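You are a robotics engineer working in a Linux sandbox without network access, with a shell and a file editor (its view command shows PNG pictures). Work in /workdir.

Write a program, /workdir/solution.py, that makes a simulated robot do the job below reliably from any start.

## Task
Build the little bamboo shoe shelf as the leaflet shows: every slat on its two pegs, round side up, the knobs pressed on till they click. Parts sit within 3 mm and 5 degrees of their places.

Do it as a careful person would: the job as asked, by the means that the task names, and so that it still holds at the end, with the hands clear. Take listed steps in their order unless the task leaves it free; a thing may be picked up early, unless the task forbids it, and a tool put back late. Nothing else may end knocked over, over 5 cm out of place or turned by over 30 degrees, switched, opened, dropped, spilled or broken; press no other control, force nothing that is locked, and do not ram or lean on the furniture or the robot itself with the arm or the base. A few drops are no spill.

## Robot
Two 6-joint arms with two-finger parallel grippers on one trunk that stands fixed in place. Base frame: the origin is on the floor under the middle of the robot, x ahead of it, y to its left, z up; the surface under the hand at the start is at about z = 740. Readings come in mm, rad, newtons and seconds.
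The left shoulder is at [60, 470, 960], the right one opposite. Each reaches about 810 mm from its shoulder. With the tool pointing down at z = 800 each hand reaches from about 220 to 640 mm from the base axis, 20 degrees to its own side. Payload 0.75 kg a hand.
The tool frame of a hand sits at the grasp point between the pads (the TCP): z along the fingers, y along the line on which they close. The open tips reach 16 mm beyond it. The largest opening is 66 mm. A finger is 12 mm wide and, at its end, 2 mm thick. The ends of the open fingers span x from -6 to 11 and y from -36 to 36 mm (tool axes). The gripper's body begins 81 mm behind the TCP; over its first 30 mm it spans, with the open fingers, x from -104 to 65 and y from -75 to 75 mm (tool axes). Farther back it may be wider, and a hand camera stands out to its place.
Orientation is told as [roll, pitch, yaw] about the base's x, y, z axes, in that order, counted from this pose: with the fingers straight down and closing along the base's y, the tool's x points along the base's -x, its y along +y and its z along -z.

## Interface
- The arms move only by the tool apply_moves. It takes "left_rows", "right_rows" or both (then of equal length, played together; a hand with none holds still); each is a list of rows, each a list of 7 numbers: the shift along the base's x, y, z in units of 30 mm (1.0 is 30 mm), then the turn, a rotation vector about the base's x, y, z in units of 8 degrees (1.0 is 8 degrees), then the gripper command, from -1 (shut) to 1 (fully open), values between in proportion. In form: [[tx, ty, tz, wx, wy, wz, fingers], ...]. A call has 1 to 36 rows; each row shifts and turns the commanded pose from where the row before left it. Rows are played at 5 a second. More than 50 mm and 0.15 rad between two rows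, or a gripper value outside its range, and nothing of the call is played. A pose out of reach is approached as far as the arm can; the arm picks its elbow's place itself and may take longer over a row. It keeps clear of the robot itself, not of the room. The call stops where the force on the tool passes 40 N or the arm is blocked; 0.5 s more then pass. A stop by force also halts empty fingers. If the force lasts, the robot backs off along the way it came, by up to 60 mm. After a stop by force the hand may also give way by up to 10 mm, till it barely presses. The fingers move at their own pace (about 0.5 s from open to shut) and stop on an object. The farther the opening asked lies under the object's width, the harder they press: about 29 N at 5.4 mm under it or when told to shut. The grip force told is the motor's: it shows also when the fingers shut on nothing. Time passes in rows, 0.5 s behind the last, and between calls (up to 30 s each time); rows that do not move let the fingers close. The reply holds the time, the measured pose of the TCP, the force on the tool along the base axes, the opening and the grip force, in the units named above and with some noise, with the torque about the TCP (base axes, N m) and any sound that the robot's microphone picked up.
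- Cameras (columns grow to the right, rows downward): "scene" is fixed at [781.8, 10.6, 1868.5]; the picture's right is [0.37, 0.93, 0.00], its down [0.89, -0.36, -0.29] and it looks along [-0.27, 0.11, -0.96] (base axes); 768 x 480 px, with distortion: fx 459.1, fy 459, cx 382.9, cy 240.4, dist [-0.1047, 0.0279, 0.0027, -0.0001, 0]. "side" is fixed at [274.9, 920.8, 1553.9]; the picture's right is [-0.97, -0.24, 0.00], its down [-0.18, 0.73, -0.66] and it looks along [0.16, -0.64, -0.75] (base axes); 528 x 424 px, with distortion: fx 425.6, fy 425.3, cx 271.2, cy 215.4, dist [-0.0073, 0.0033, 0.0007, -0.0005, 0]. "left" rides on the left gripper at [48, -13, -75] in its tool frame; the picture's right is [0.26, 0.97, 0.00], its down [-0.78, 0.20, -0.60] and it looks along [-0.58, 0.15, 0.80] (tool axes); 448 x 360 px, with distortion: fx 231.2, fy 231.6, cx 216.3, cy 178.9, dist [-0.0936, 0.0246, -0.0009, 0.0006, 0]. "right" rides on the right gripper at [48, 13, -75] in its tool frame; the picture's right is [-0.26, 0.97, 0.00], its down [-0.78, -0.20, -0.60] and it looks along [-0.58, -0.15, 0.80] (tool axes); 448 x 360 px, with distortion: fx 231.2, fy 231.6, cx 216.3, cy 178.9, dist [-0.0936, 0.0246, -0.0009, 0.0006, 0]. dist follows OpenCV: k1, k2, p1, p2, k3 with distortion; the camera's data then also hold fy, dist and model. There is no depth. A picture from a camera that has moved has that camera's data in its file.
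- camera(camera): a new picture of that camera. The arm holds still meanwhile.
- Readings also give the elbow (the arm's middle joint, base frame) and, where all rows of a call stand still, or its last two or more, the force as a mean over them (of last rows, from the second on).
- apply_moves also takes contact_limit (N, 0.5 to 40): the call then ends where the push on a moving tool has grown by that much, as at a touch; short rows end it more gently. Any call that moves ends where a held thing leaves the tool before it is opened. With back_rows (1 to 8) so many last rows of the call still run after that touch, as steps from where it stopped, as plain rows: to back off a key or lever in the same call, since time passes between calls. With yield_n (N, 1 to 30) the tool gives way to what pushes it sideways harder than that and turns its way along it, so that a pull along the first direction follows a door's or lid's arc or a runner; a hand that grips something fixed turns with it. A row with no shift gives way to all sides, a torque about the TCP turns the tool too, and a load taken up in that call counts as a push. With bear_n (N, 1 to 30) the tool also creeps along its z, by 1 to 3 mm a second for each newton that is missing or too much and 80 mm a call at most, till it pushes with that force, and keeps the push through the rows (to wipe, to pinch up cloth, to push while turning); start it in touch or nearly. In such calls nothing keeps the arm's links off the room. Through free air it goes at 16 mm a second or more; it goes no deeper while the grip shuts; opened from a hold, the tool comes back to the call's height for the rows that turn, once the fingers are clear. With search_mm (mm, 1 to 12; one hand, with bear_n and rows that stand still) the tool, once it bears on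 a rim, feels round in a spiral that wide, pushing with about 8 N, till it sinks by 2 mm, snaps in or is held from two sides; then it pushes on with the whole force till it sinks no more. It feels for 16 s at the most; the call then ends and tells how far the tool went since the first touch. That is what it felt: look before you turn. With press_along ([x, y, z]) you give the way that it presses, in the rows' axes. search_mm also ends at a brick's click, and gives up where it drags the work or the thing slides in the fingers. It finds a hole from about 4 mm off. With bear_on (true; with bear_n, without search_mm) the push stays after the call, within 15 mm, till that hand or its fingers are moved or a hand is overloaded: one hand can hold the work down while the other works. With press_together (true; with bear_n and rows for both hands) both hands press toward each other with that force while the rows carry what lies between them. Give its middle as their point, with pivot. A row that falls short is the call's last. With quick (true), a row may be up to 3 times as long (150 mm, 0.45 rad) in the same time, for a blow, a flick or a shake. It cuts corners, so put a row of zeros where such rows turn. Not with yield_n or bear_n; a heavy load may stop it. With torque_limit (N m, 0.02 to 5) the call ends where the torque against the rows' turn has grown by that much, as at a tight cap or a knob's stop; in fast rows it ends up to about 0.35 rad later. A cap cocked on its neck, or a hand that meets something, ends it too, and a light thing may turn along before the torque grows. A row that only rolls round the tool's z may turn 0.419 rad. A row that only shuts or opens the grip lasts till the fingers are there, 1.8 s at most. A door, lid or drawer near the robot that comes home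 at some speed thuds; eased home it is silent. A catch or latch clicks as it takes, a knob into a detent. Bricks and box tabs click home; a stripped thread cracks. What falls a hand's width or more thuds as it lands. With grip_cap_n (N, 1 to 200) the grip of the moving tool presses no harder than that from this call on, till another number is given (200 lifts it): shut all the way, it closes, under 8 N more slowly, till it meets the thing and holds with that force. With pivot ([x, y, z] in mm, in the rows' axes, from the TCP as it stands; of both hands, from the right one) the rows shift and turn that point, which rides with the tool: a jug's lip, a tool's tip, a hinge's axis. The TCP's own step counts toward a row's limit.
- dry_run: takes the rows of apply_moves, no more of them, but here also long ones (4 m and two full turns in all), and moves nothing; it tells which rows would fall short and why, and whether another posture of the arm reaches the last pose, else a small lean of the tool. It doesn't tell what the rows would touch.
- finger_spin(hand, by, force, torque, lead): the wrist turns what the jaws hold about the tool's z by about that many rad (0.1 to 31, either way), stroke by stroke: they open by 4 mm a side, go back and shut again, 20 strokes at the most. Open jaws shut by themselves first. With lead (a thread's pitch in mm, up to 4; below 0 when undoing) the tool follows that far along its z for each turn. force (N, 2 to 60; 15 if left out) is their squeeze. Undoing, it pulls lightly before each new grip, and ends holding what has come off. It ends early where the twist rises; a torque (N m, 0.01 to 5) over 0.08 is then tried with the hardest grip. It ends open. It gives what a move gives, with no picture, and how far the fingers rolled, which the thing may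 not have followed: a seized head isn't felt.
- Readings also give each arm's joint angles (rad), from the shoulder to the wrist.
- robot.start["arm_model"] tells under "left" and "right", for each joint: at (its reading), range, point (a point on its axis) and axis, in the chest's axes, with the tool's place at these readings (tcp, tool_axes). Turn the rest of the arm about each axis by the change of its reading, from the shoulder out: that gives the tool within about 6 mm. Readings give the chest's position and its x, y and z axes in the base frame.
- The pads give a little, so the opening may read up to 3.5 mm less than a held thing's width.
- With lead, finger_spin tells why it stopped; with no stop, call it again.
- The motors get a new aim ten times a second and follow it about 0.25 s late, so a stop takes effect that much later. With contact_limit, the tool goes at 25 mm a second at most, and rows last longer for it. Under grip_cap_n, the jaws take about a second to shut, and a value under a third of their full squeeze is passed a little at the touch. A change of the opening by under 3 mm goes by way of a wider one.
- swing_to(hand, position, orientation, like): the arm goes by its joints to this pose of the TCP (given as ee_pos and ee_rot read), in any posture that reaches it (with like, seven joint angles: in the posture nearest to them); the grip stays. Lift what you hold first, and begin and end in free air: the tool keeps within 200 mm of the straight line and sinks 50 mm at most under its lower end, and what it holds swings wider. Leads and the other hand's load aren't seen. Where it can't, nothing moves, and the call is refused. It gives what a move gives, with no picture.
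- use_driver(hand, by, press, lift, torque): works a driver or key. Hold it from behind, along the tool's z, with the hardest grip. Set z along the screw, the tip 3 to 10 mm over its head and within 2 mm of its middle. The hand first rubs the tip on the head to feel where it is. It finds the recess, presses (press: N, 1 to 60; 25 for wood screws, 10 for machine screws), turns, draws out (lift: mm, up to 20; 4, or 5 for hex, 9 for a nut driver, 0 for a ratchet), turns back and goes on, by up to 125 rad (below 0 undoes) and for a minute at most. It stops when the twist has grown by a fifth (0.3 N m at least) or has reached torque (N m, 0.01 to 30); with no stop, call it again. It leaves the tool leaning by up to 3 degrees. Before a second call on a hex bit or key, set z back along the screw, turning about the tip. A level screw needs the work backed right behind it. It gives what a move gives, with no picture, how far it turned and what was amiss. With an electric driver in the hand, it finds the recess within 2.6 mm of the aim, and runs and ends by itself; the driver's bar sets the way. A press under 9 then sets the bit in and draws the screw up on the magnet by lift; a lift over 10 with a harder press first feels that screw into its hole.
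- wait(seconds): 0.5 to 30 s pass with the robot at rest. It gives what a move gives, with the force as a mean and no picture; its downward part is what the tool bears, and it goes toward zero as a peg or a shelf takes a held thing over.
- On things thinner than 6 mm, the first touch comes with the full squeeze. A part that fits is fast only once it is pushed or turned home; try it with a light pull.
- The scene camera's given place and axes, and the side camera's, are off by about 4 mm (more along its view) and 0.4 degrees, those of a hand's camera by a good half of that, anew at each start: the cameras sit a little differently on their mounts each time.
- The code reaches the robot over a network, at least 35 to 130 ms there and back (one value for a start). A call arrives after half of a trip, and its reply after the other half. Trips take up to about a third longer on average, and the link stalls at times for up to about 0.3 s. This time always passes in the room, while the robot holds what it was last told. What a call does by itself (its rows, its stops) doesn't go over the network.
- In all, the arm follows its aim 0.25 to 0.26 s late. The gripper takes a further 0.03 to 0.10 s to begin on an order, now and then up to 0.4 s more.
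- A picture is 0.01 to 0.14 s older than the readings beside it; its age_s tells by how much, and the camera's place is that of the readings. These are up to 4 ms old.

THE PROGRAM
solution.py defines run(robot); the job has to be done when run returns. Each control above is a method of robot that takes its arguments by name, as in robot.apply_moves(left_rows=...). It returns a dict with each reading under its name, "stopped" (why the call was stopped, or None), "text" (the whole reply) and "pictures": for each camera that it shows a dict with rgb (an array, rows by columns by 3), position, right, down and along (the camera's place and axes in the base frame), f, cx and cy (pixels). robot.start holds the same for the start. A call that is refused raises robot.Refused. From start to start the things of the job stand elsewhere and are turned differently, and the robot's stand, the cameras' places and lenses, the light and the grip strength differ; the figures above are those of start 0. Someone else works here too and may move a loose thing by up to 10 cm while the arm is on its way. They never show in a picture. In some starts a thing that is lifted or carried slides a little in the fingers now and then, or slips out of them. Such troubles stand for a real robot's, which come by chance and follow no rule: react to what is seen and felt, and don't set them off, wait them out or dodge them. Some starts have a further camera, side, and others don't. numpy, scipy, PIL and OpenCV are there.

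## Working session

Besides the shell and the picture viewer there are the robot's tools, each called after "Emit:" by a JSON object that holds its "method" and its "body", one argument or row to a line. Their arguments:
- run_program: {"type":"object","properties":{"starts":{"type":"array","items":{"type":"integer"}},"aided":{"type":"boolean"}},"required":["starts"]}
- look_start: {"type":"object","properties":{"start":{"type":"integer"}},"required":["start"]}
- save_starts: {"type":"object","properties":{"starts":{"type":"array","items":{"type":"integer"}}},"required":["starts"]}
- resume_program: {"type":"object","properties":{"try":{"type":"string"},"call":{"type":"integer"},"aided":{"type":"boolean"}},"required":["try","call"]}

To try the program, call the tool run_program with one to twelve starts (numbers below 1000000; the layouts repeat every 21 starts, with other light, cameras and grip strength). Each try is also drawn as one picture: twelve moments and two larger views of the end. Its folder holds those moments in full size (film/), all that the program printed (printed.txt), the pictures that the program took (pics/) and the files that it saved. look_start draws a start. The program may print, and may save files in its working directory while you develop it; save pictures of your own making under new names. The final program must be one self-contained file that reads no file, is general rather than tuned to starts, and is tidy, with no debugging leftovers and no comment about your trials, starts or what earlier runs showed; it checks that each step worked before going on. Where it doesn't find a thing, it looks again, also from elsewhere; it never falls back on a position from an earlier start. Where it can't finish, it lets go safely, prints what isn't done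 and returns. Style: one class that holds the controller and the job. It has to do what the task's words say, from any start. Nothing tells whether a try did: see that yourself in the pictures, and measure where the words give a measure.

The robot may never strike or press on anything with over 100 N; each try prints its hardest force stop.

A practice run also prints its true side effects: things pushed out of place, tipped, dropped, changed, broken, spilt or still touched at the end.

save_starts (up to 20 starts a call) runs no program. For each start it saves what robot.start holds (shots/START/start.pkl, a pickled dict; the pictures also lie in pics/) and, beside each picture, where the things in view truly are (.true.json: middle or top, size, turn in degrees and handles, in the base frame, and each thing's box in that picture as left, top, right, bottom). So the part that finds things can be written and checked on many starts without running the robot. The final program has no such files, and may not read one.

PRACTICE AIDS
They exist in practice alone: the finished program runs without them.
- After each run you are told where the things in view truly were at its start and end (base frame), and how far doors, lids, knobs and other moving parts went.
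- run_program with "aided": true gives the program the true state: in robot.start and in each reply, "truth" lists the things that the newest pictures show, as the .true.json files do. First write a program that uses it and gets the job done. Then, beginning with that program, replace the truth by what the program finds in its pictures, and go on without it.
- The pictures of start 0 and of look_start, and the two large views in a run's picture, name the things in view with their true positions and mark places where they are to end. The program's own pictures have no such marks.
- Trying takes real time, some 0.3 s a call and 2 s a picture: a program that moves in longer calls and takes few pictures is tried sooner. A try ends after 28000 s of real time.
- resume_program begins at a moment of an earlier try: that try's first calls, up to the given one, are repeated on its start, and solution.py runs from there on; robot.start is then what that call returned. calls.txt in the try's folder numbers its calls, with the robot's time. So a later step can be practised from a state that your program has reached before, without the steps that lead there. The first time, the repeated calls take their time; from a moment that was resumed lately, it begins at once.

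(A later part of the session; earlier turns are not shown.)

```bash
cd /workdir; cat src/b_vision.py src/c_state.py
```

```text
# ---------------------------------------------------------------- pictures

def camera_pose(picture):
    left, _, right = np.linalg.svd(np.c_[picture["right"], picture["down"], picture["along"]])
    pose = shift(*picture["position"])
    pose[:3, :3] = left @ right
    return pose


def project(picture, points):
    """Pixels of points given in the camera's frame; those behind it or far aside land off the picture."""
    depth = np.maximum(points[..., 2], 1.0)
    x, y = (np.clip(points[..., axis] / depth, -1.6, 1.6) for axis in (X, Y))
    k1, k2, p1, p2, k3 = picture.get("dist", np.zeros(5))
    r2 = x * x + y * y
    radial = 1 + k1 * r2 + k2 * r2 ** 2 + k3 * r2 ** 3
    column = picture["f"] * (x * radial + 2 * p1 * x * y + p2 * (r2 + 2 * x * x)) + picture["cx"]
    row = picture.get("fy", picture["f"]) * (y * radial + p1 * (r2 + 2 * y * y) + 2 * p2 * x * y) + picture["cy"]
    return np.where(((points[..., 2] > 12) & (r2 < 2.2))[..., None], np.stack([column, row], -1), -1000.0)


def inside(picture, pixels, border=0):
    return ((pixels >= border) & (pixels <= np.array(picture["rgb"].shape[1::-1]) - 1 - border)).all(-1)


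def sample(image, pixels):
    pixels = pixels.astype(np.float32)
    return cv2.remap(image, pixels[..., 0], pixels[..., 1], cv2.INTER_LINEAR, borderMode=cv2.BORDER_REPLICATE)


def balanced(picture, camera):
    """The picture scaled so that the table is middle grey, and the colours that the materials then have."""
    image = picture["rgb"].astype(np.float32)
    pixels = project(picture, apply(inv(camera), [*product(range(270, 690, 12), range(-500, 600, 12), [TABLE_Z])]))
    columns, rows = pixels[inside(picture, pixels)].astype(int).T
    colours = image[rows, columns]
    colours = colours[(np.ptp(colours, axis=1) < 0.25 * colours.max(1)) & (colours.max(1) > 65)]
    table = np.median(colours, axis=0) if len(colours) > 20 else np.percentile(image, 70, axis=(0, 1))
    # Where the table is burnt out, the black fingers tell the exposure.
    exposure = np.where(table < 250, table / 128, max(2.0, np.percentile(image, 10) / 32))
    return image * (128 / table).astype(np.float32), np.minimum(COLOURS * exposure, 255) * 128 / table


def first_hits(eye, rays, owners, scene):
    """Distance and material of the first solid along each ray, apart from the ray's own solid."""
    depth, material = np.full(len(rays), 1e5), np.full(len(rays), TABLE)
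    for number, (shape, pose) in enumerate(scene):
        origin, ways = apply(inv(pose), [eye])[0], rays @ pose[:3, :3]
        for index, solid in enumerate(shape.solids):
            centre = solid.centre - origin
            near = centre @ centre - (ways @ centre) ** 2 < solid.radius ** 2
            near = np.flatnonzero(near & (owners != 100 * number + index))
            if len(near):
                slope = ways[near] @ solid.planes[:, :3].T + 1e-12
                reach = -(solid.planes[:, :3] @ origin + solid.planes[:, 3]) / slope
                enter, leave = np.where(slope < 0, reach, 0).max(1), np.where(slope >= 0, reach, 1e5).min(1)
                hit = (enter < leave) & (enter < depth[near])
                depth[near[hit]], material[near[hit]] = enter[hit], solid.material
    return depth.reshape(3, -1), material.reshape(3, -1)


def pick_out(edges, which):
    return Record(**{name: values[which] for name, values in vars(edges).items()})


def outline(view, camera, scene, spacing=3, only=None):
    """Points on the visible outlines of the scene's (shape, pose) pairs, some pixels apart."""
    picture, rows = view.picture, [np.zeros((0, 16))]
    for number, (shape, pose) in enumerate(scene):
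        if only is None or number in only:
            relative = inv(camera) @ pose
            sight = shape.samples[:, :3] - inv(relative)[:3, 3]
            rim = ((sight * shape.samples[:, 6:9]).sum(1) > 0) != ((sight * shape.samples[:, 9:12]).sum(1) > 0)
            rim &= shape.samples[:, 14] * picture["f"] > 4 * norm(sight, axis=1)
            found, outward = shape.samples[rim], unit(np.cross(shape.samples[rim, 3:6], sight[rim]))
            outward *= np.sign((outward * (found[:, 6:9] + found[:, 9:12])).sum(1))[:, None]
            rows.append(np.c_[found[:, :3], apply(relative, found[:, :3]), found[:, 3:6] @ relative[:3, :3].T,
                              outward @ relative[:3, :3].T, np.full(len(found), number), found[:, 12:14],
                              np.abs(found[:, 3:6]).argmax(1)])
    rows = np.vstack(rows)
    rows = rows[inside(picture, project(picture, rows[:, 3:6]), 5)]
    cells = np.c_[project(picture, rows[:, 3:6]) // spacing, rows[:, 12:14]]
    rows = rows[np.unique(cells @ [1e9, 1e6, 1e3, 1], return_index=True)[1]]
    local, seen, tangent, outward = rows[:, :3], rows[:, 3:6], rows[:, 6:9], rows[:, 9:12]
    owner, solid, material, direction = rows[:, 12:].astype(int).T
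    pixel, distance = project(picture, seen), norm(seen, axis=1)
    normal = unit(project(picture, seen + 0.05 * tangent) - pixel)[:, ::-1] * [1, -1]
    normal *= np.sign((normal * (project(picture, seen + 0.05 * outward) - pixel)).sum(1))[:, None]
    aside = outward * (2.5 * distance / picture["f"])[:, None]
    rays = unit(np.vstack([seen, seen + aside, seen - aside])) @ camera[:3, :3].T
    depth, behind = first_hits(camera[:3, 3], rays, np.tile(100 * owner + solid, 3), scene)
    weights = contrast(view.palette[material], view.palette[behind[1]])
    clear = (depth[0] > distance - 1.2) & (depth[1:].min(0) > distance * (1 - 7 / picture["f"]) - 6)
    return pick_out(Record(local=local, pixel=pixel, normal=normal, weights=weights, owner=owner,
                           material=material, behind=behind[1], direction=direction), clear & weights.any(1))


def edge_offsets(view, edges, pixels, reach):
    """How far along its normal each edge really lies (pixels), and how clearly it shows (0 to 1)."""
    steps = np.arange(-4 - np.ceil(reach.max()), 5 + np.ceil(reach.max()))
    line = pixels[:, None] + steps[:, None] * edges.normal[:, None]
    tangent = edges.normal[:, None, ::-1] * [1, -1]
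    colours = sum(sample(view.image, line + k * tangent) for k in (-1, 0, 1)) / 3
    # Where only the table is expected behind an edge, anything may be there: go by the colour that is seen.
    seen = contrast(view.palette[edges.material], colours[np.arange(len(line)), np.searchsorted(steps, reach + 1.5)])
    weights = np.where(((edges.behind == TABLE) & seen.any(1))[:, None], seen, edges.weights)
    drop = -4 * gaussian_filter1d((colours * weights[:, None]).sum(2), 1.0, axis=1, order=1, mode="nearest")
    before, at, after, steps = drop[:, :-2], drop[:, 1:-1], drop[:, 2:], steps[1:-1]
    peak = (at >= before) & (at > after) & (at > 0.15) & (np.abs(steps) <= reach[:, None] + 0.5)
    score = peak * at * np.exp(-0.5 * (steps / reach[:, None]) ** 2)
    best = np.arange(len(score)), score.argmax(1)
    fraction = 0.5 * (before - after)[best] / np.minimum((before - 2 * at + after)[best], -1e-6)
    return steps[best[1]] + np.clip(fraction, -1, 1), (score[best] > 0) * np.minimum(at[best] / 0.8, 1)


def edge_scores(view, edges, pixels, blur):
    """How well the edges agree with the blurred picture, for each of many guesses at their pixels."""
    if blur not in view.gradients:
        view.gradients[blur] = np.gradient(cv2.GaussianBlur(view.image, (0, 0), blur), axis=(1, 0))
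    drop = -sum((sample(gradient, pixels) * (edges.weights * edges.normal[:, [axis]]).astype(np.float32)).sum(-1)
                for axis, gradient in enumerate(view.gradients[blur]))
    return (np.clip(2.5 * np.hypot(blur, 1.2) * drop, -0.3, 0.8) * inside(view.picture, pixels)).mean(-1)


def pixel_slopes(view, camera, points, normals):
    """How a twist of the points in the base frame moves their pixels along the normals."""
    seen = apply(inv(camera), points)
    pixels = project(view.picture, seen)
    slopes = np.stack([((project(view.picture, seen + 0.01 * axis) - pixels) * normals).sum(1) * 100
                       for axis in camera[:3, :3]], 1)
    return pixels, np.c_[slopes, np.cross(points, slopes)]


# ---------------------------------------------------------------- the table seen from above

CELL = 2.5
MAP_X, MAP_Y = np.mgrid[180:860:CELL, -780:780:CELL]
# Colour from above, height of the top, footprint (x, y, half x, half y) and the yaws to try.
PATTERNS = {
    "frame": ((135, 80, 50), 28, [(way * RAIL_X, 0, 13, 162) for way in (-1, 1)]
              + [(0, way * HOLE_Y, 94, 14) for way in (-1, 1)], np.arange(-40, 41, 2) * DEG),
    "holder": ((165, 122, 80), 25, [(0, 0, 34, 111)], np.arange(-90, 90, 4) * DEG),
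    "rail": ((135, 80, 50), 14, [(0, 0, 13, 162)], np.arange(-90, 90, 2) * DEG),
    "slat": ((200, 145, 84), 6, [(0, 0, 85, 11.7)], np.arange(-90, 90, 3) * DEG),
    "knob": ((68, 44, 36), 15, [(0, 0, 10.5, 10.5)], [0.0]),
}


def map_pixels(view, camera, height):
    return project(view.picture, apply(inv(camera), np.dstack([MAP_X, MAP_Y, 0 * MAP_X + TABLE_Z + height])))


def likeness(image, colour):
    """How much each pixel looks like this colour, allowing for shade and gloss (0 to 1)."""
    error = image - colour
    spread = np.outer(colour, colour) / 36 + 18 ** 2 + 64 * np.eye(3)
    return np.exp(-(((error @ inv(spread)) * error).sum(-1) / 9) ** 2).astype(np.float32)


def on_map(array, points):
    cells = np.round((points[..., :2] - [MAP_X[0, 0], MAP_Y[0, 0]]) / CELL).astype(int)
    cells = np.clip(cells, 0, np.array(array.shape) - 1)
    return array[cells[..., 0], cells[..., 1]]


def footprint(rectangles, yaw, grow):
    """Mask of rectangles (x, y, half x, half y), grown and turned, with the origin in its middle."""
    cells = int(max(np.hypot(abs(x) + half_x, abs(y) + half_y) for x, y, half_x, half_y in rectangles) / CELL) + 8
    u, v = np.mgrid[-cells:cells + 1, -cells:cells + 1] * CELL
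    u, v = u * np.cos(yaw) + v * np.sin(yaw), v * np.cos(yaw) - u * np.sin(yaw)
    return np.any([(abs(u - x) <= half_x + grow) & (abs(v - y) <= half_y + grow)
                   for x, y, half_x, half_y in rectangles], axis=0)


def match(plan, rectangles, yaws, surround=1.0):
    """For each cell the best score, and its yaw, of a pattern that is filled inside and empty around."""
    best, best_yaw = np.full(plan.shape, -1.0), np.zeros(plan.shape)
    for yaw in yaws:
        core = footprint(rectangles, yaw, -2)
        ring = footprint(rectangles, yaw, 10) & ~footprint(rectangles, yaw, 4)
        kernel = (core / core.sum() - surround * ring / ring.sum()).astype(np.float32)
        score = cv2.filter2D(plan, -1, kernel, borderType=cv2.BORDER_CONSTANT)
        best_yaw[score > best], best = yaw, np.maximum(best, score)
    return best, best_yaw


def peaks(score, yaws, count, floor, apart=14):
    """Poses on the table at the highest peaks of a score."""
    score, poses = score.copy(), []
    while len(poses) < count and score.max() > floor:
        cell = np.unravel_index(score.argmax(), score.shape)
        poses.append(flat(MAP_X[cell], MAP_Y[cell], yaws[cell]))
        score[np.hypot(MAP_X - MAP_X[cell], MAP_Y - MAP_Y[cell]) < apart] = -1
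    return poses


def covered(view, camera, scene):
    """Mask of the picture's pixels that the scene's (shape, pose) pairs take up."""
    mask = np.zeros(view.image.shape[:2], np.float32)
    for shape, pose in scene:
        for solid in shape.solids:
            pixels = project(view.picture, apply(inv(camera) @ pose, solid.corners))
            if pixels.min() > -1000:
                cv2.fillConvexPoly(mask, cv2.convexHull(pixels.round().astype(np.int32)), 1)
    return mask


def leaflet_boxes(view, camera):
    """Boxes (pose, half size) for the white leaflets, which lean away from the robot."""
    pixels = map_pixels(view, camera, 16)
    image = sample(view.image, pixels)
    paper = (image.min(2) > 150) & (np.ptp(image, axis=2) < 0.26 * image.max(2)) & inside(view.picture, pixels)
    paper = cv2.morphologyEx((paper & (MAP_X > 560)).astype(np.uint8), cv2.MORPH_OPEN, np.ones((3, 3), np.uint8))
    boxes = []
    for contour in cv2.findContours(paper, cv2.RETR_EXTERNAL, cv2.CHAIN_APPROX_SIMPLE)[0]:
        hull = cv2.approxPolyDP(cv2.convexHull(contour), 3, True)[:, 0]
        corners = np.c_[MAP_X[hull[:, 1], 0], MAP_Y[0, hull[:, 0]]]
        sides = [(a, b) for a, b in zip(corners, np.roll(corners, 1, 0))
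                 if abs(b[1] - a[1]) > max(90, 1.5 * abs(b[0] - a[0])) and a[0] + b[0] < 2 * corners[:, 0].mean()]
        if sides and cv2.contourArea(hull) > 1200:
            a, b = max(sides, key=lambda side: norm(side[1] - side[0]))
            foot = flat(*(a + b) / 2, np.arctan((a[0] - b[0]) / (b[1] - a[1])), TABLE_Z + 16)
            boxes.append((foot @ turn(Y, 30 * DEG) @ shift(12, 0, 140), np.array([16, norm(b - a) / 2 + 8, 160])))
    return boxes


# ---------------------------------------------------------------- the builder

def doubt(along=0.0, across=None, up=None, roll=0.0, pitch=None, yaw=None):
    """Standard deviations of a pose; those left out repeat the first of their three."""
    return np.array([along, along if across is None else across, along if up is None else up,
                     roll, roll if pitch is None else pitch, roll if yaw is None else yaw])


ON_TABLE = doubt(4, up=0.15, roll=0.002, yaw=0.04)
ARM_WANDER = doubt(0.5, roll=0.002)


class Trouble(Exception):
    """A step did not work out; the job goes on from what is then seen."""


class ShelfBuilder:
    def __init__(self, robot):
        self.robot = robot
        self.models, self.grasps = models(), {kind: grasp_table(kind) for kind in WIDTH}
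        self.mean, self.cov, self.random = np.zeros(0), np.zeros((0, 0)), np.random.default_rng(0)
        self.cameras = {name: self.new_camera(picture, camera_pose(picture), doubt(3, roll=0.005))
                        for name, picture in robot.start["pictures"].items() if name in ("scene", "side")}
        self.arms = [self.new_arm("left", 1), self.new_arm("right", -1)]
        counts = {"frame": 1, "holder": 1, "post": 4, "rail": 2, "slat": 10, "knob": 4}
        self.parts = [self.new_body(kind, None, doubt()) for kind, count in counts.items() for _ in range(count)]
        self.frame, self.holder = self.parts[:2]
        self.steps = self.leaflet_steps()
        self.holder_seats = [self.new_seat("post", self.holder, shift(0, (k - 1.5) * HOLDER_PITCH, 7))
                             for k in range(4)]
        self.seats = sum(self.steps, self.holder_seats)
        for post, seat in zip(self.parts[2:], self.holder_seats):
            post.seat, seat.part = seat, post
        self.leaflets, self.clutter, self.table_front = [], None, None

    def new_arm(self, name, side):
        start, chain = self.robot.start, self.robot.start["arm_model"][name]
        tool = self.read_tool(start, name)
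        shoulder = shift(*np.add(start["chest position"], chain["point"][1]).round())
        angles = joint_angles(inv(shoulder) @ tool)
        arm = Record(name=name, side=side, shoulder=shoulder, angles=angles, command=tool, lead=np.zeros(6),
                     way=np.zeros(6), friction=FRICTION.copy(), opening=start[name + "_opening"],
                     asked=FULL_OPENING, load=None, parked=False, offset=self.new_unknowns([0.04] * 6),
                     flex=self.new_unknowns([0, 0.005, 0.006, 0.012, 0.012, 0]),
                     base=self.new_unknowns(doubt(2, roll=0.004)), wander=self.new_unknowns(ARM_WANDER))
        mount = inv(tool) @ camera_pose(start["pictures"][name])
        self.cameras[name] = self.new_camera(start["pictures"][name], mount, doubt(2.5, roll=0.005), arm)
        arm.fingers = [self.new_body(kind, shift(y=way * arm.opening / 2), doubt(0.5, roll=0.003), arm)
                       for kind, way in (("finger-", -1), ("finger+", 1))]
        return arm

    def new_camera(self, picture, pose, spread, arm=None):
        """Besides its pose, a camera has an unknown swell (pixels) of each material's outline."""
        camera, glare = self.new_body("camera", pose, spread, arm), np.mean(picture["rgb"] > 250)
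        camera.swell = self.new_unknowns((0.12 + 2 * glare) * (np.arange(len(COLOURS)) != TABLE))
        return camera

    def new_body(self, kind, pose, spread, arm=None):
        """Anything with a pose: in the base frame or, if an arm bears it, in that arm's tool frame."""
        return Record(kind=kind, shape=self.models.get(kind), home=pose, slot=self.new_unknowns(spread), arm=arm,
                      seat=None, lost=pose is None, number=len(self.mean))

    @staticmethod
    def new_seat(kind, base, place, anchors=()):
        """A part's place on the frame or holder; anchors are the (seat, point) pairs that it goes onto."""
        return Record(kind=kind, base=base, place=place, anchors=anchors, part=None, name=(base.kind, *place[:3, 3]))

    def leaflet_steps(self):
        frame, rows = self.frame, np.arange(-2, 3) * PEG_PITCH
        shoulder = FRAME_TOP - POST_FOOT + POST_SHOULDER
        tip, peg = (0, 0, POST_LENGTH), RAIL_TOP + PEG_LENGTH
        lower = [self.new_seat("slat", frame, shift(0, y, FRAME_TOP)) for y in rows]
        posts = [self.new_seat("post", frame, shift(x, y, FRAME_TOP - POST_FOOT))
                 for x in (RAIL_X, -RAIL_X) for y in (-HOLE_Y, HOLE_Y)]
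        rails = [self.new_seat("rail", frame, shift(pair[0].place[0, 3], 0, shoulder), [(post, tip) for post in pair])
                 for pair in (posts[:2], posts[2:])]
        knobs = [self.new_seat("knob", frame, shift(*post.place[:2, 3], shoulder + RAIL_TOP), [(post, tip)])
                 for post in posts]
        upper = [self.new_seat("slat", frame, shift(0, y, shoulder + RAIL_TOP), [(rail, (0, y, peg)) for rail in rails])
                 for y in rows]
        return [lower, posts, rails, knobs, upper]

    # ------------------------------------------------------------ what is known

    def new_unknowns(self, spread):
        slot = slice(len(self.mean), len(self.mean) + len(spread))
        self.mean, self.cov = np.pad(self.mean, (0, len(spread))), np.pad(self.cov, (0, len(spread)))
        self.cov[slot, slot] = np.diag(np.square(spread))
        return slot

    def true_links(self, arm, angles):
        bent = angles + self.mean[arm.offset] + self.mean[arm.flex] * gravity_torques(angles)
        shoulder = nudge(arm.shoulder, self.mean[arm.base])
        return [shoulder @ frame for frame in links(bent)]

    def tool(self, arm):
        return nudge(self.true_links(arm, arm.angles)[-1], self.mean[arm.wander])

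    def angles_for(self, arm, tool):
        """The joint readings at which the tool truly has this pose."""
        wander = nudge(np.eye(4), -self.mean[arm.wander])
        tool = np.array(tool)
        tool[..., :3, :3], tool[..., :3, 3] = wander[:3, :3] @ tool[..., :3, :3], tool[..., :3, 3] + wander[:3, 3]
        angles = joint_angles(inv(nudge(arm.shoulder, self.mean[arm.base])) @ tool) - self.mean[arm.offset]
        return angles - self.mean[arm.flex] * gravity_torques(angles - self.mean[arm.flex] * gravity_torques(angles))

    def own_pose(self, body):
        return nudge(body.home, self.mean[body.slot])

    def pose(self, body):
        return self.tool(body.arm) @ self.own_pose(body) if body.arm else self.own_pose(body)

    def tool_twist(self, arm):
        frames, twist = self.true_links(arm, arm.angles), np.zeros((6, len(self.mean)))
        joints = np.array([np.r_[np.cross(frame[:3, 3], axis), axis] for frame, axis in zip(frames, joint_axes(frames))])
        twist[:, arm.offset], twist[:, arm.flex] = joints.T, joints.T * gravity_torques(arm.angles)
        twist[:, arm.base], twist[:, arm.wander] = to_twist(arm.shoulder[:3, 3]), to_twist(frames[-1][:3, 3])
        return twist

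    def twist(self, body):
        """How the body's pose in the base frame depends on the unknowns."""
        twist = self.tool_twist(body.arm) if body.arm else np.zeros((6, len(self.mean)))
        twist[:, body.slot] = to_twist(self.pose(body)[:3, 3], self.tool(body.arm)[:3, :3] if body.arm else np.eye(3))
        return twist

    def set_pose(self, body, pose, spread, link=None):
        """Starts a body afresh; link tells how its error follows from the errors of the other unknowns."""
        link = np.zeros((6, len(self.mean))) if link is None else link
        shared = link @ self.cov
        self.cov[body.slot], self.cov[:, body.slot] = shared, shared.T
        self.cov[body.slot, body.slot] = shared @ link.T + np.diag(np.square(spread))
        body.home, body.lost, self.mean[body.slot] = pose, False, 0

    def family(self, body):
        return [body] + [seat.part for seat in self.seats if seat.base is body and seat.part]

    def loosen(self, body, spread):
        """Allows that a body has moved a little, together with all that sits on it."""
        effect, centre = np.zeros((len(self.mean), 6)), PAD if body.arm else self.own_pose(body)[:3, 3]
        for member in self.family(body):
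            effect[member.slot] = solve(to_twist(self.own_pose(member)[:3, 3]), to_twist(centre))
        self.cov += (effect * np.square(spread)) @ effect.T

    def put_in_seat(self, part, seat, pose=None):
        pose = self.seat_pose(seat) if pose is None else pose
        play = doubt(0.7, up=0.3, roll=0.006, yaw=0.006)
        part.arm, part.seat, seat.part = None, seat, part
        self.set_pose(part, pose, play, solve(to_twist(pose[:3, 3]), self.twist(seat.base)))

    def seat_pose(self, seat):
        """Where a part has to go, given how the parts that it rests on really stand."""
        base = self.pose(seat.base)
        pose = base @ seat.place
        if seat.anchors and all(support.part for support, _ in seat.anchors):
            drawn = np.array([apply(base @ support.place, [point])[0] for support, point in seat.anchors])
            real = np.array([apply(self.pose(support.part), [point])[0] for support, point in seat.anchors])
            yaw = np.cross(unit(drawn[1] - drawn[0]), unit(real[1] - real[0]))[Z] if len(real) > 1 else 0
            pose = nudge(pose, [*(real - drawn).mean(0)[:2], 0, 0, 0, yaw])
        return pose

    # ------------------------------------------------------------ looking

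    def take_picture(self, name):
        picture, camera = self.robot.camera(camera=name)["pictures"][name], self.cameras[name]
        if camera.arm:
            self.note_tool(camera.arm, camera_pose(picture) @ inv(camera.home))
        image, palette = balanced(picture, self.pose(camera))
        return Record(picture=picture, camera=camera, image=image, palette=palette, gradients={})

    def visible_bodies(self, view):
        return [part for part in self.parts if not part.lost] + (view.camera.arm.fingers if view.camera.arm else [])

    def outlines(self, view, chosen, spacing=3):
        """Outline points of the chosen bodies, with their places in the base frame."""
        numbers = [body.number for body in chosen]
        bodies = chosen + [body for body in self.visible_bodies(view) if body.number not in numbers]
        scene = [(body.shape, self.pose(body)) for body in bodies]
        return outline(view, self.pose(view.camera), scene, spacing, range(len(chosen)))

    def edge_points(self, edges, bodies):
        poses = np.array([self.pose(body) for body in bodies])[edges.owner]
        return apply(poses, edges.local[:, None])[:, 0]

    def fit(self, view, bodies, prior):
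        """Moves the estimate from the prior till the bodies' outlines lie on the picture's edges.

        Returns the covariance that results and, for each body, how well the picture bears it out.
        """
        for stage in range(3):
            edges = self.outlines(view, bodies) if stage != 1 else edges
            if len(edges.owner) < 10:
                return self.cov, {}
            pixels, slopes = pixel_slopes(view, self.pose(view.camera), self.edge_points(edges, bodies), edges.normal)
            rows, camera_twist = np.zeros((len(pixels), len(prior))), self.twist(view.camera)
            for index in np.unique(edges.owner):
                rows[edges.owner == index] = slopes[edges.owner == index] @ (self.twist(bodies[index]) - camera_twist)
            swell = np.eye(len(COLOURS))[edges.material] - np.eye(len(COLOURS))[edges.behind]
            rows[:, view.camera.swell] = swell
            pixels = pixels + (swell @ self.mean[view.camera.swell])[:, None] * edges.normal
            reach = np.clip(3 * np.sqrt(np.abs(((rows @ self.cov) * rows).sum(1))), 2.5, (12, 5, 2.5)[stage])
            offsets, clarity = edge_offsets(view, edges, pixels, reach)
            group = edges.owner * len(COLOURS) + edges.material
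            trust = clarity / (0.35 ** 2 + 0.1 ** 2 * np.bincount(group)[group])
            step = np.zeros(len(prior))
            for softness in (1, 0.5, 0.3, 0.25, 0.25):
                weighted = rows.T * trust / (1 + np.square((offsets - rows @ step) / (softness * reach)))
                gain = np.eye(len(prior)) + self.cov @ (weighted @ rows)
                step = prior - self.mean + solve(gain, self.cov @ (weighted @ (offsets + rows @ (self.mean - prior))))
            self.mean = self.mean + step
        view.edges, view.good = edges, (clarity > 0.25) & (np.abs(offsets - rows @ step) < 1.3)
        support = {}
        for index in np.unique(edges.owner):
            mine = edges.owner == index
            sets = [view.good[mine & (edges.direction == axis)] for axis in (X, Y, Z)]
            if mine.sum() >= 10:
                worst = min([found.mean() for found in sets if len(found) >= 12] + [view.good[mine].mean()])
                support[bodies[index].number] = Record(share=view.good[mine].mean(), worst=worst, points=mine.sum())
        cov = solve(gain, self.cov)
        return (cov + cov.T) / 2, support

    def seek(self, view, bodies, widen=1.0):
        """Tries many poses of these bodies, moving as one against the camera, and adopts the best."""
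        draws = self.random.standard_normal((900, 6)) * (np.arange(900) > 0)[:, None]
        for scale in widen * np.array([1.1, 0.45, 0.2]):
            edges = self.outlines(view, bodies, 6)
            if len(edges.owner) < 6:
                return
            edges = pick_out(edges, slice(None, None, 1 + len(edges.owner) // 250))
            points, camera = self.edge_points(edges, bodies), self.pose(view.camera)
            twist = self.twist(bodies[np.bincount(edges.owner).argmax()]) - self.twist(view.camera)
            spread = twist @ self.cov @ twist.T + np.diag([1e-6] * 3 + [1e-12] * 3)
            guesses = scale * draws @ np.linalg.cholesky(spread).T
            moved = points + guesses[:, None, :3] + np.cross(guesses[:, None, 3:], points)
            pixels = project(view.picture, apply(inv(camera), moved))
            blur = int(np.clip(np.median(norm(pixels - pixels[0], axis=2)) / 4, 1, 5))
            best = guesses[edge_scores(view, edges, pixels, blur).argmax()]
            self.mean = self.mean + self.cov @ twist.T @ solve(spread, best)

    def look(self, name, watched=()):
        """Updates the estimate from a new picture and returns how well it bears out each body.

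        Watched are (body, spread) pairs: a body that doesn't match is sought as far as its spread allows.
        """
        view = self.take_picture(name)
        bodies, prior = self.visible_bodies(view), self.mean
        standing = [body for body in bodies if not body.arm]
        cov, support = self.fit(view, bodies, prior)
        for widen in (0, 1.2, 2):
            best = self.mean, cov, support
            if self.agreement(standing, support) > 0.86:
                break
            if widen:
                self.mean = prior
                self.seek(view, standing, widen)
            cov, support = self.fit(view, bodies, prior)
            if self.agreement(standing, support) < self.agreement(standing, best[2]):
                self.mean, cov, support = best
        for body, spread in watched:
            if body.number in support and support[body.number].worst < 0.55:
                cov, support = self.seek_again(view, body, spread, prior, cov, support)
        view.support = support
        if self.agreement(standing, support) < 0.4:
            self.mean, view.support = prior, {}
            return view
        matched = [body for body in bodies if body.number in support and support[body.number].share > 0.4]
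        self.cov = self.fit(view, matched, prior)[0] if len(matched) < len(support) and matched else cov
        return view

    def seek_again(self, view, body, spread, prior, cov, support):
        """Seeks one body more widely; keeps the outcome only if it matches the picture better."""
        mean, before = self.mean, self.cov.copy()
        self.cov = cov.copy()
        self.loosen(body, spread)
        self.seek(view, self.family(body))
        self.cov = before.copy()
        self.loosen(body, spread)
        new_cov, new_support = self.fit(view, self.visible_bodies(view), prior)
        old, new = support[body.number], new_support.get(body.number)
        if new and new.share + new.worst > old.share + old.worst + 0.15 and new.share > 0.5:
            return new_cov, new_support
        self.mean, self.cov = mean, before
        return cov, support

    @staticmethod
    def agreement(bodies, support):
        seen = [support[body.number] for body in bodies if body.number in support]
        return np.average([s.share for s in seen], weights=[np.sqrt(s.points) for s in seen]) if seen else 1.0

    @staticmethod
    def confirmed(view, body):
        support = view.support.get(body.number)
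        return bool(support and support.share > 0.55 and support.worst > 0.35)
```

```bash
cd /workdir; cat src/d_motion.py src/e_survey.py src/f_plan.py
```

```text
    # ------------------------------------------------------------ moving

    @staticmethod
    def read_tool(reply, name):
        roll, pitch, yaw = reply[name + "_ee_rot"]
        return shift(*reply[name + "_ee_pos"]) @ turn(Z, yaw) @ turn(Y, pitch) @ turn(X, roll) @ turn(Y, np.pi)

    def note_tool(self, arm, reading):
        """Takes in a new reading; the part of the arm's error that no model explains drifts with the way gone."""
        way = gap(reading, arm.shoulder @ links(arm.angles)[-1])
        kept = np.exp(-norm(way[:3]) / 200 - norm(way[3:]))
        self.mean[arm.wander] *= kept
        self.cov[arm.wander] *= kept
        self.cov[:, arm.wander] *= kept
        self.cov[arm.wander, arm.wander] += (1 - kept ** 2) * np.diag(np.square(ARM_WANDER))
        arm.angles = joint_angles(inv(arm.shoulder) @ reading)
        arm.lead = joint_angles(inv(arm.shoulder) @ arm.command) - arm.angles

    def play(self, arm, commands, rest=2, **options):
        """Commands these tool poses, one a row, then rests; raises Trouble if the call is cut short."""
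        commands, arm.parked = list(commands) + [commands[-1]] * rest, False
        for first in range(0, len(commands), 36):
            rows = []
            for command in commands[first:first + 36]:
                step, arm.command = gap(command, arm.command), command
                rows.append([*step[:3] / 30, *step[3:] / (8 * DEG), 2 * arm.asked / FULL_OPENING - 1])
            reply = self.robot.apply_moves(**{arm.name + "_rows": np.array(rows).tolist()}, **options)
            reading, arm.opening = self.read_tool(reply, arm.name), reply[arm.name + "_opening"]
            for finger, way in zip(arm.fingers, (-1, 1)):
                finger.home = shift(y=way * arm.opening / 2)
            cut_short = reply["stopped"] or next((key for key in reply if "out of reach" in key), None)
            if cut_short:
                arm.command, arm.way = reading, np.zeros(6)
            self.note_tool(arm, reading)
            if cut_short:
                raise Trouble(f"the {arm.name} arm stopped: {cut_short}")
        return reply

    def follow(self, arm, waypoints, pace=28.0, rest=2):
        """Moves through joint readings, at so many mm a row, with each joint's aim set ahead by its friction."""
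        path, lead, way, last = [arm.angles + arm.lead], arm.lead, arm.way, arm.angles
        for waypoint in waypoints:
            moving = np.abs(waypoint - last) > [0.0004, 0.0004, 0.0005, 0.0012, 0.0008, 0.002]
            new_way = np.where(moving, np.sign(waypoint - last), way)
            lead, way = lead + (new_way - way) * arm.friction, new_way
            waypoint = np.where(moving, waypoint, last)
            path += self.between(path[-1], last + lead, 40) + self.between(last + lead, waypoint + lead, pace)
            last = waypoint
        turned_back, small = way * arm.way < 0, np.abs(last - arm.angles).max() < 0.08 and len(waypoints) == 1
        arm.way = way
        reply = self.play(arm, arm.shoulder @ links(np.array(path[1:] or path))[-1], rest)
        if small:
            arm.friction = np.clip(arm.friction + 0.2 * turned_back * way * (last - arm.angles),
                                   0.3 * FRICTION, 2 * FRICTION)
        return reply

    @staticmethod
    def between(start, end, pace):
        """Joint angles after start up to end, close enough together to be rows."""
        if np.abs(end - start).max() < 1e-5:
            return []
        tools = links(np.linspace(start, end, 11))[-1]
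        steps = np.array([gap(b, a) for a, b in zip(tools, tools[1:])])
        count = 10 * max(norm(steps[:, :3], axis=1).max() / pace, norm(steps[:, 3:], axis=1).max() / 0.125)
        return list(np.linspace(start, end, int(count) + 2)[1:])

    def straight_to(self, arm, tool, pace=10.0):
        """Moves the tool along a straight line to a pose nearby."""
        now = self.tool(arm)
        step = gap(tool, now)
        pieces = 1 + int(norm(step[:3]) // 45)
        waypoints = self.angles_for(arm, nudge(now, np.outer(np.arange(1, pieces + 1) / pieces, step)))
        return self.follow(arm, np.clip(waypoints, JOINT_LOW - 0.06, JOINT_HIGH + 0.04), pace)

    def settle_at(self, arm, tool, points, tolerance, tries=5):
        """Corrects the pose till these points of the tool frame are within tolerance; tells the error left."""
        for attempt in range(tries + 1):
            error = apply(tool, points) - apply(self.tool(arm), points)
            error = max(norm(error[:, :2], axis=1).max(), 0.6 * np.abs(error[:, Z]).max())
            if error < tolerance or attempt == tries:
                return error
            self.straight_to(arm, tool)

    def set_opening(self, arm, opening):
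        arm.asked = opening
        return self.play(arm, [arm.command], rest=3)

    def park(self, arm):
        """Swings the arm out to its own side, clear of the work and of the view from above."""
        if not arm.parked:
            self.travel(arm, np.array([1.35 * arm.side, -0.3, 1.75, 0, 1.69, 0]))
            arm.parked = True

    # ------------------------------------------------------------ finding things

    def survey(self):
        """With both arms out of the way, checks all parts from above and looks for those that are gone."""
        for arm in self.arms:
            self.park(arm)
        view = self.look("scene")
        self.leaflets = leaflet_boxes(view, self.pose(view.camera))
        for part in self.parts:
            support = view.support.get(part.number)
            if not part.arm and not part.seat and support and support.share < 0.45:
                for member in self.family(part):
                    member.lost = True
        for kind in PATTERNS:
            self.find(view, [part for part in self.parts if part.kind == kind and part.lost])
        self.cov = self.fit(view, self.visible_bodies(view), self.mean)[0]
        self.map_room(view)

    def find(self, view, missing):
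        """Tries the places where the picture resembles the missing parts, which are all of one kind."""
        if not missing:
            return
        colour, height, rectangles, yaws = PATTERNS[missing[0].kind]
        camera = self.pose(view.camera)
        pixels = map_pixels(view, camera, height)
        taken = covered(view, camera, [(part.shape, self.pose(part)) for part in self.parts if not part.lost])
        plan = likeness(sample(view.image, pixels), colour) * (1 - sample(taken, pixels)) * inside(view.picture, pixels)
        score, best_yaws = match(plan, rectangles, yaws)
        for pose in peaks(score * self.bare_table(), best_yaws, len(missing) + 8, 0.25):
            if missing and self.try_pose(view, missing[0], pose):
                missing = missing[1:]

    def bare_table(self):
        """Mask of the map without what lies behind the leaflets' lower edges."""
        points = np.dstack([MAP_X, MAP_Y, 0 * MAP_X + TABLE_Z + 16])
        hidden = [(local[..., X] > -half[X]) & (np.abs(local[..., Y]) < half[Y])
                  for local, half in ((apply(inv(pose), points), half) for pose, half in self.leaflets)]
        return ~np.any(hidden + [MAP_X < 0], axis=0)

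    def try_pose(self, view, part, pose):
        """Puts a lost part at a pose on the table and keeps it there if the picture bears that out."""
        others = [other for other in self.parts if other.kind == part.kind and not other.lost]
        if any(self.room_around(part, pose, [other]) < -6 for other in others):
            return False
        mean = self.mean.copy()
        self.set_pose(part, pose, ON_TABLE * (2 if part is self.holder else 1))
        for member in self.family(part)[1:]:
            self.put_in_seat(member, member.seat, pose @ member.seat.place)
        prior = self.mean
        self.seek(view, self.family(part))
        support = self.fit(view, self.family(part), prior)[1]
        if part.number in support and self.agreement(self.family(part), support) > 0.6:
            poses, self.mean = [self.pose(member) for member in self.family(part)], mean
            for member, found in zip(self.family(part), poses):
                member.home, self.mean[member.slot] = found, 0
            return True
        for member in self.family(part):
            member.lost = True
        self.mean = mean
        return False

    def map_room(self, view):
        """Notes how far each spot of the table is from things that are no parts of the shelf."""
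        camera = self.pose(view.camera)
        pixels = map_pixels(view, camera, 10)
        image = sample(view.image, pixels)
        taken = covered(view, camera, [(part.shape, self.pose(part)) for part in self.parts if not part.lost])
        taken = sample(cv2.dilate(taken, np.ones((7, 7), np.uint8)), pixels) > 0.5
        grey = (np.ptp(image, axis=2) < 0.16 * image.max(2)) & (image.max(2) > 72) & (image.min(2) < 165)
        free = cv2.morphologyEx((grey | taken).astype(np.uint8), cv2.MORPH_CLOSE, np.ones((3, 3), np.uint8))
        self.clutter = CELL * cv2.distanceTransform(free * self.bare_table().astype(np.uint8), cv2.DIST_L2, 5)
        fronts = [apply(self.pose(part), part.shape.balls[:, :3])[:, X].min()
                  for part in self.parts if not part.lost and not part.arm]
        self.table_front = min(fronts + [self.table_front or 400])

    # ------------------------------------------------------------ planning

    def part_boxes(self, part, pose=None):
        pose = self.pose(part) if pose is None else pose
        return [(pose @ shift(*centre), half) for centre, half in part.shape.boxes]

    def obstacles(self, without=None, finished=False):
        """Boxes of all that stands around, now or as if the shelf were finished, and of the robot's stand."""
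        boxes = self.leaflets + [(arm.shoulder @ shift(z=-180), np.array([110, 110, 130])) for arm in self.arms]
        for part in self.parts:
            if part is not without and not part.lost and not part.arm and not (finished and part.kind == "post"):
                boxes = boxes + self.part_boxes(part)
        for seat in sum(self.steps[1:4], []) if finished else ():
            boxes = boxes + self.part_boxes(Record(shape=self.models[seat.kind]), self.seat_pose(seat))
        return boxes

    def room_around(self, part, poses, others):
        boxes = [box for other in others for box in self.part_boxes(other)]
        return ball_gaps(apply(poses, part.shape.balls[:, :3]), part.shape.balls[:, 3], boxes).min(-1)

    def arm_gaps(self, arm, angles, opening, boxes, load=None):
        """For each posture, the least spare room of the hand, the forearm and the load; also that over clutter."""
        frames = self.true_links(arm, angles)
        balls = hand_balls(arm.side, opening)
        if load:
            balls = np.vstack([balls, np.c_[apply(self.own_pose(load), load.shape.balls[:, :3]), load.shape.balls[:, 3:]]])
        forearm = [(0, 0, z, 42, 8) for z in range(0, 300, 50)]
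        centres = np.concatenate([apply(frames[6], balls[:, :3]), apply(frames[2], np.array(forearm)[:, :3])], -2)
        radii, margins = np.vstack([balls, forearm])[:, 3:].T
        height = centres[..., Z] - TABLE_Z - radii
        spare = np.minimum(ball_gaps(centres, radii, boxes), np.where(margins > 1, height, height + 4)) - margins
        if self.clutter is None:
            return spare.min(-1), spare.min(-1)
        return spare.min(-1), np.maximum(on_map(self.clutter, centres) - radii, height - 45).min(-1)

    def pose_costs(self, arm, tools, opening, lift, boxes):
        """How awkward it is to grasp or let go at each tool pose; infinite where the arm can't."""
        costs, which = np.full(len(tools), np.inf), np.arange(len(tools))
        wrists = tools[:, :3, 3] - HAND_LENGTH * tools[:, :3, 2] - arm.shoulder[:3, 3]
        which = which[norm(wrists, axis=1) < 625]
        costs[which] = 0
        for stage in (shift(z=lift) @ tools, tools @ shift(z=-BACK_OFF), tools):
            if len(which):
                angles = self.angles_for(arm, stage[which])
                spare = np.minimum(angles - JOINT_LOW, JOINT_HIGH - angles).min(1)
                costs[which] += np.where(spare > 0, 1.5 * np.square(np.maximum(1 - spare / 0.25, 0)), np.inf)
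                angles, which = angles[spare > 0], which[spare > 0]
            if len(which):
                room, over_clutter = self.arm_gaps(arm, angles, opening, boxes)
                costs[which] += np.where(room > 0, np.maximum(1 - room / 3, 0) + np.clip(-over_clutter / 8, 0, 3), np.inf)
                which = which[room > 0]
        return costs

    def place_costs(self, arm, kind, places, tools, boxes, opening=None):
        """Costs, by place, grasp and symmetric turn of the part, of having the tool at its place."""
        spins = self.grasps[kind].spins
        costs = [self.pose_costs(arm, (place.pose @ spins[None] @ tools[:, None]).reshape(-1, 4, 4),
                                 opening or WIDTH[kind] + 11, self.lift_height(kind, place.seat), boxes)
                 for place in places]
        return np.reshape(costs, (len(places), len(tools), len(spins)))

    @staticmethod
    def seat_depth(kind):
        return {"slat": PEG_LENGTH, "post": POST_FOOT, "rail": POST_LENGTH - POST_SHOULDER,
                "knob": POST_LENGTH - POST_SHOULDER - RAIL_TOP}[kind]

    def lift_height(self, kind, seat):
        return self.seat_depth(kind) + 22 if seat else 35

    def place_at(self, seat):
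        return Record(seat=seat, pose=self.seat_pose(seat), cost=0.0)

    def stopovers(self, part, boxes, goals):
        """Places where a part can wait for another grasp: free holes for a post, else free spots of the table."""
        if part.kind == "post":
            wanted = [goal.seat.name for goal in goals]
            return [self.place_at(seat) for seat in self.steps[1] + self.holder_seats
                    if not seat.part and seat.name not in wanted]
        yaws = {"slat": range(-90, 90, 15), "rail": range(-90, 90, 5), "knob": [0]}[part.kind]
        x, y, yaw = np.array([*product(np.arange(self.table_front, 660, 10), range(-500, 501, 15), yaws)]).T
        poses, balls = flat(x, y, yaw * DEG), part.shape.balls
        centres = apply(poses, balls[:, :3])
        room = (on_map(self.clutter, centres) - balls[:, 3]).min(1)
        room[centres[..., X].min(1) < self.table_front] = 0
        room[room > 10] = np.minimum(room[room > 10], ball_gaps(centres[room > 10], balls[:, 3], boxes).min(1))
        ends = centres[:, [0, -1] if part.kind != "rail" else balls[:, Y].argsort()[[0, -1]], :2]
        merit, places = np.where(room > 11, np.minimum(room, 30) - np.abs(y) / 25, -np.inf), []
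        while len(places) < 70 and merit.max() > -np.inf:
            best = merit.argmax()
            places.append(Record(seat=None, pose=poses[best], cost=max(0.0, 25 - room[best]) / 7))
            apart = [norm(ends - ends[best, order], axis=2).max(1) for order in ([0, 1], [1, 0])]
            merit[np.minimum(*apart) < 42] = -np.inf
        return places

    def onward_costs(self, part, goals, boxes, stopovers):
        """Each arm's cost of using each grasp at the stopovers and goals, and what is left to do from each."""
        table, places = self.grasps[part.kind], goals + stopovers
        tools, index = np.unique(table.held.round(6), axis=0, return_inverse=True)
        use = np.array([self.place_costs(arm, part.kind, places, tools, boxes).min(2)[:, index.ravel()]
                        for arm in self.arms])
        left = np.array([goal.cost for goal in goals] + [np.inf] * len(stopovers))
        for _ in range(2):
            once_held = (use + left[:, None]).min(1) + table.cost
            from_there = (use + once_held[:, None]).min((0, 2)) + [place.cost + 5 for place in places]
            left[len(goals):] = from_there[len(goals):]
        return Record(places=places, left=left, once_held=(use + left[:, None]).min(1))

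    def plan_move(self, part, goals, relay, finished=False):
        """The cheapest arm and grasp that bring a part to one of the goals, by way of stopovers if relay."""
        table, boxes = self.grasps[part.kind], self.obstacles(part, finished)
        here = [Record(seat=part.seat, pose=self.pose(part))]
        picks = np.zeros((2, len(table.cost), len(table.spins)))
        for (number, arm), opening in product(enumerate(self.arms), np.unique(table.opening)):
            same = table.opening == opening
            picks[number, same] = self.place_costs(arm, part.kind, here, table.approach[same], boxes, opening)[0]
        if not np.isfinite(picks).any():
            return Record(cost=np.inf)
        onward = self.onward_costs(part, goals, boxes, self.stopovers(part, boxes, goals) if relay else [])
        total = picks + (onward.once_held + table.cost)[..., None]
        number, grasp, spin = np.unravel_index(total.argmin(), total.shape)
        return Record(cost=total.min(), part=part, arm=self.arms[number], grasp=grasp, spin=table.spins[spin],
                      onward=onward)

    def plan_put(self, arm, onward):
        """The best place, and turn of the part there, for the load as it really sits in the fingers."""
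        part = arm.load
        usable = np.flatnonzero(np.isfinite(onward.left))
        costs = self.place_costs(arm, part.kind, [onward.places[k] for k in usable], inv(self.own_pose(part))[None],
                                 self.obstacles(part))[:, 0] + onward.left[usable, None]
        place, spin = np.unravel_index(costs.argmin(), costs.shape)
        return Record(cost=costs.min(), place=onward.places[usable[place]], spin=self.grasps[part.kind].spins[spin])

    def travel(self, arm, goal):
        """Moves to these joint readings through free air, raising the arm on the way as far as needed."""
        def raised(angles, amount):
            return np.clip(angles + amount * np.array([0, -1, 0.3, 0, 0.7, 0]), JOINT_LOW, JOINT_HIGH)

        if (np.minimum(goal - JOINT_LOW, JOINT_HIGH - goal) < -0.06).any():
            raise Trouble(f"the {arm.name} arm can't reach")
        amounts, share = (0, 0.06, 0.14, 0.25, 0.4, 0.6), np.linspace(0, 1, 25)
        routes = np.array([[arm.angles, raised(arm.angles, a), raised(goal, b), goal] for a, b in product(amounts, amounts)])
        postures = np.concatenate([routes[:, k, None] + share[::step, None] * (routes[:, k + 1] - routes[:, k])[:, None]
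                                   for k, step in enumerate((6, 1, 6))], 1)
        room = np.minimum(*self.arm_gaps(arm, postures, arm.asked if not arm.load else arm.opening,
                                         self.obstacles(), arm.load))
        steps = norm(np.diff(links(postures)[-1][..., :3, 3], axis=1), axis=2)
        cost = (steps * (1 + np.square(np.maximum(26 - room[:, 1:], 0) / 4))).sum(1)
        cost += 1000 * np.maximum(np.minimum(room[:, [0, -1]].min(1), 8) - room.min(1), 0)
        route = routes[cost.argmin()]
        if room[cost.argmin()].min() < min(room[0, 0], room[0, -1], 0) - 3:
            raise Trouble(f"no free way for the {arm.name} arm")
        self.follow(arm, [b for a, b in zip(route, route[1:]) if np.abs(b - a).max() > 1e-6] or [goal])
```

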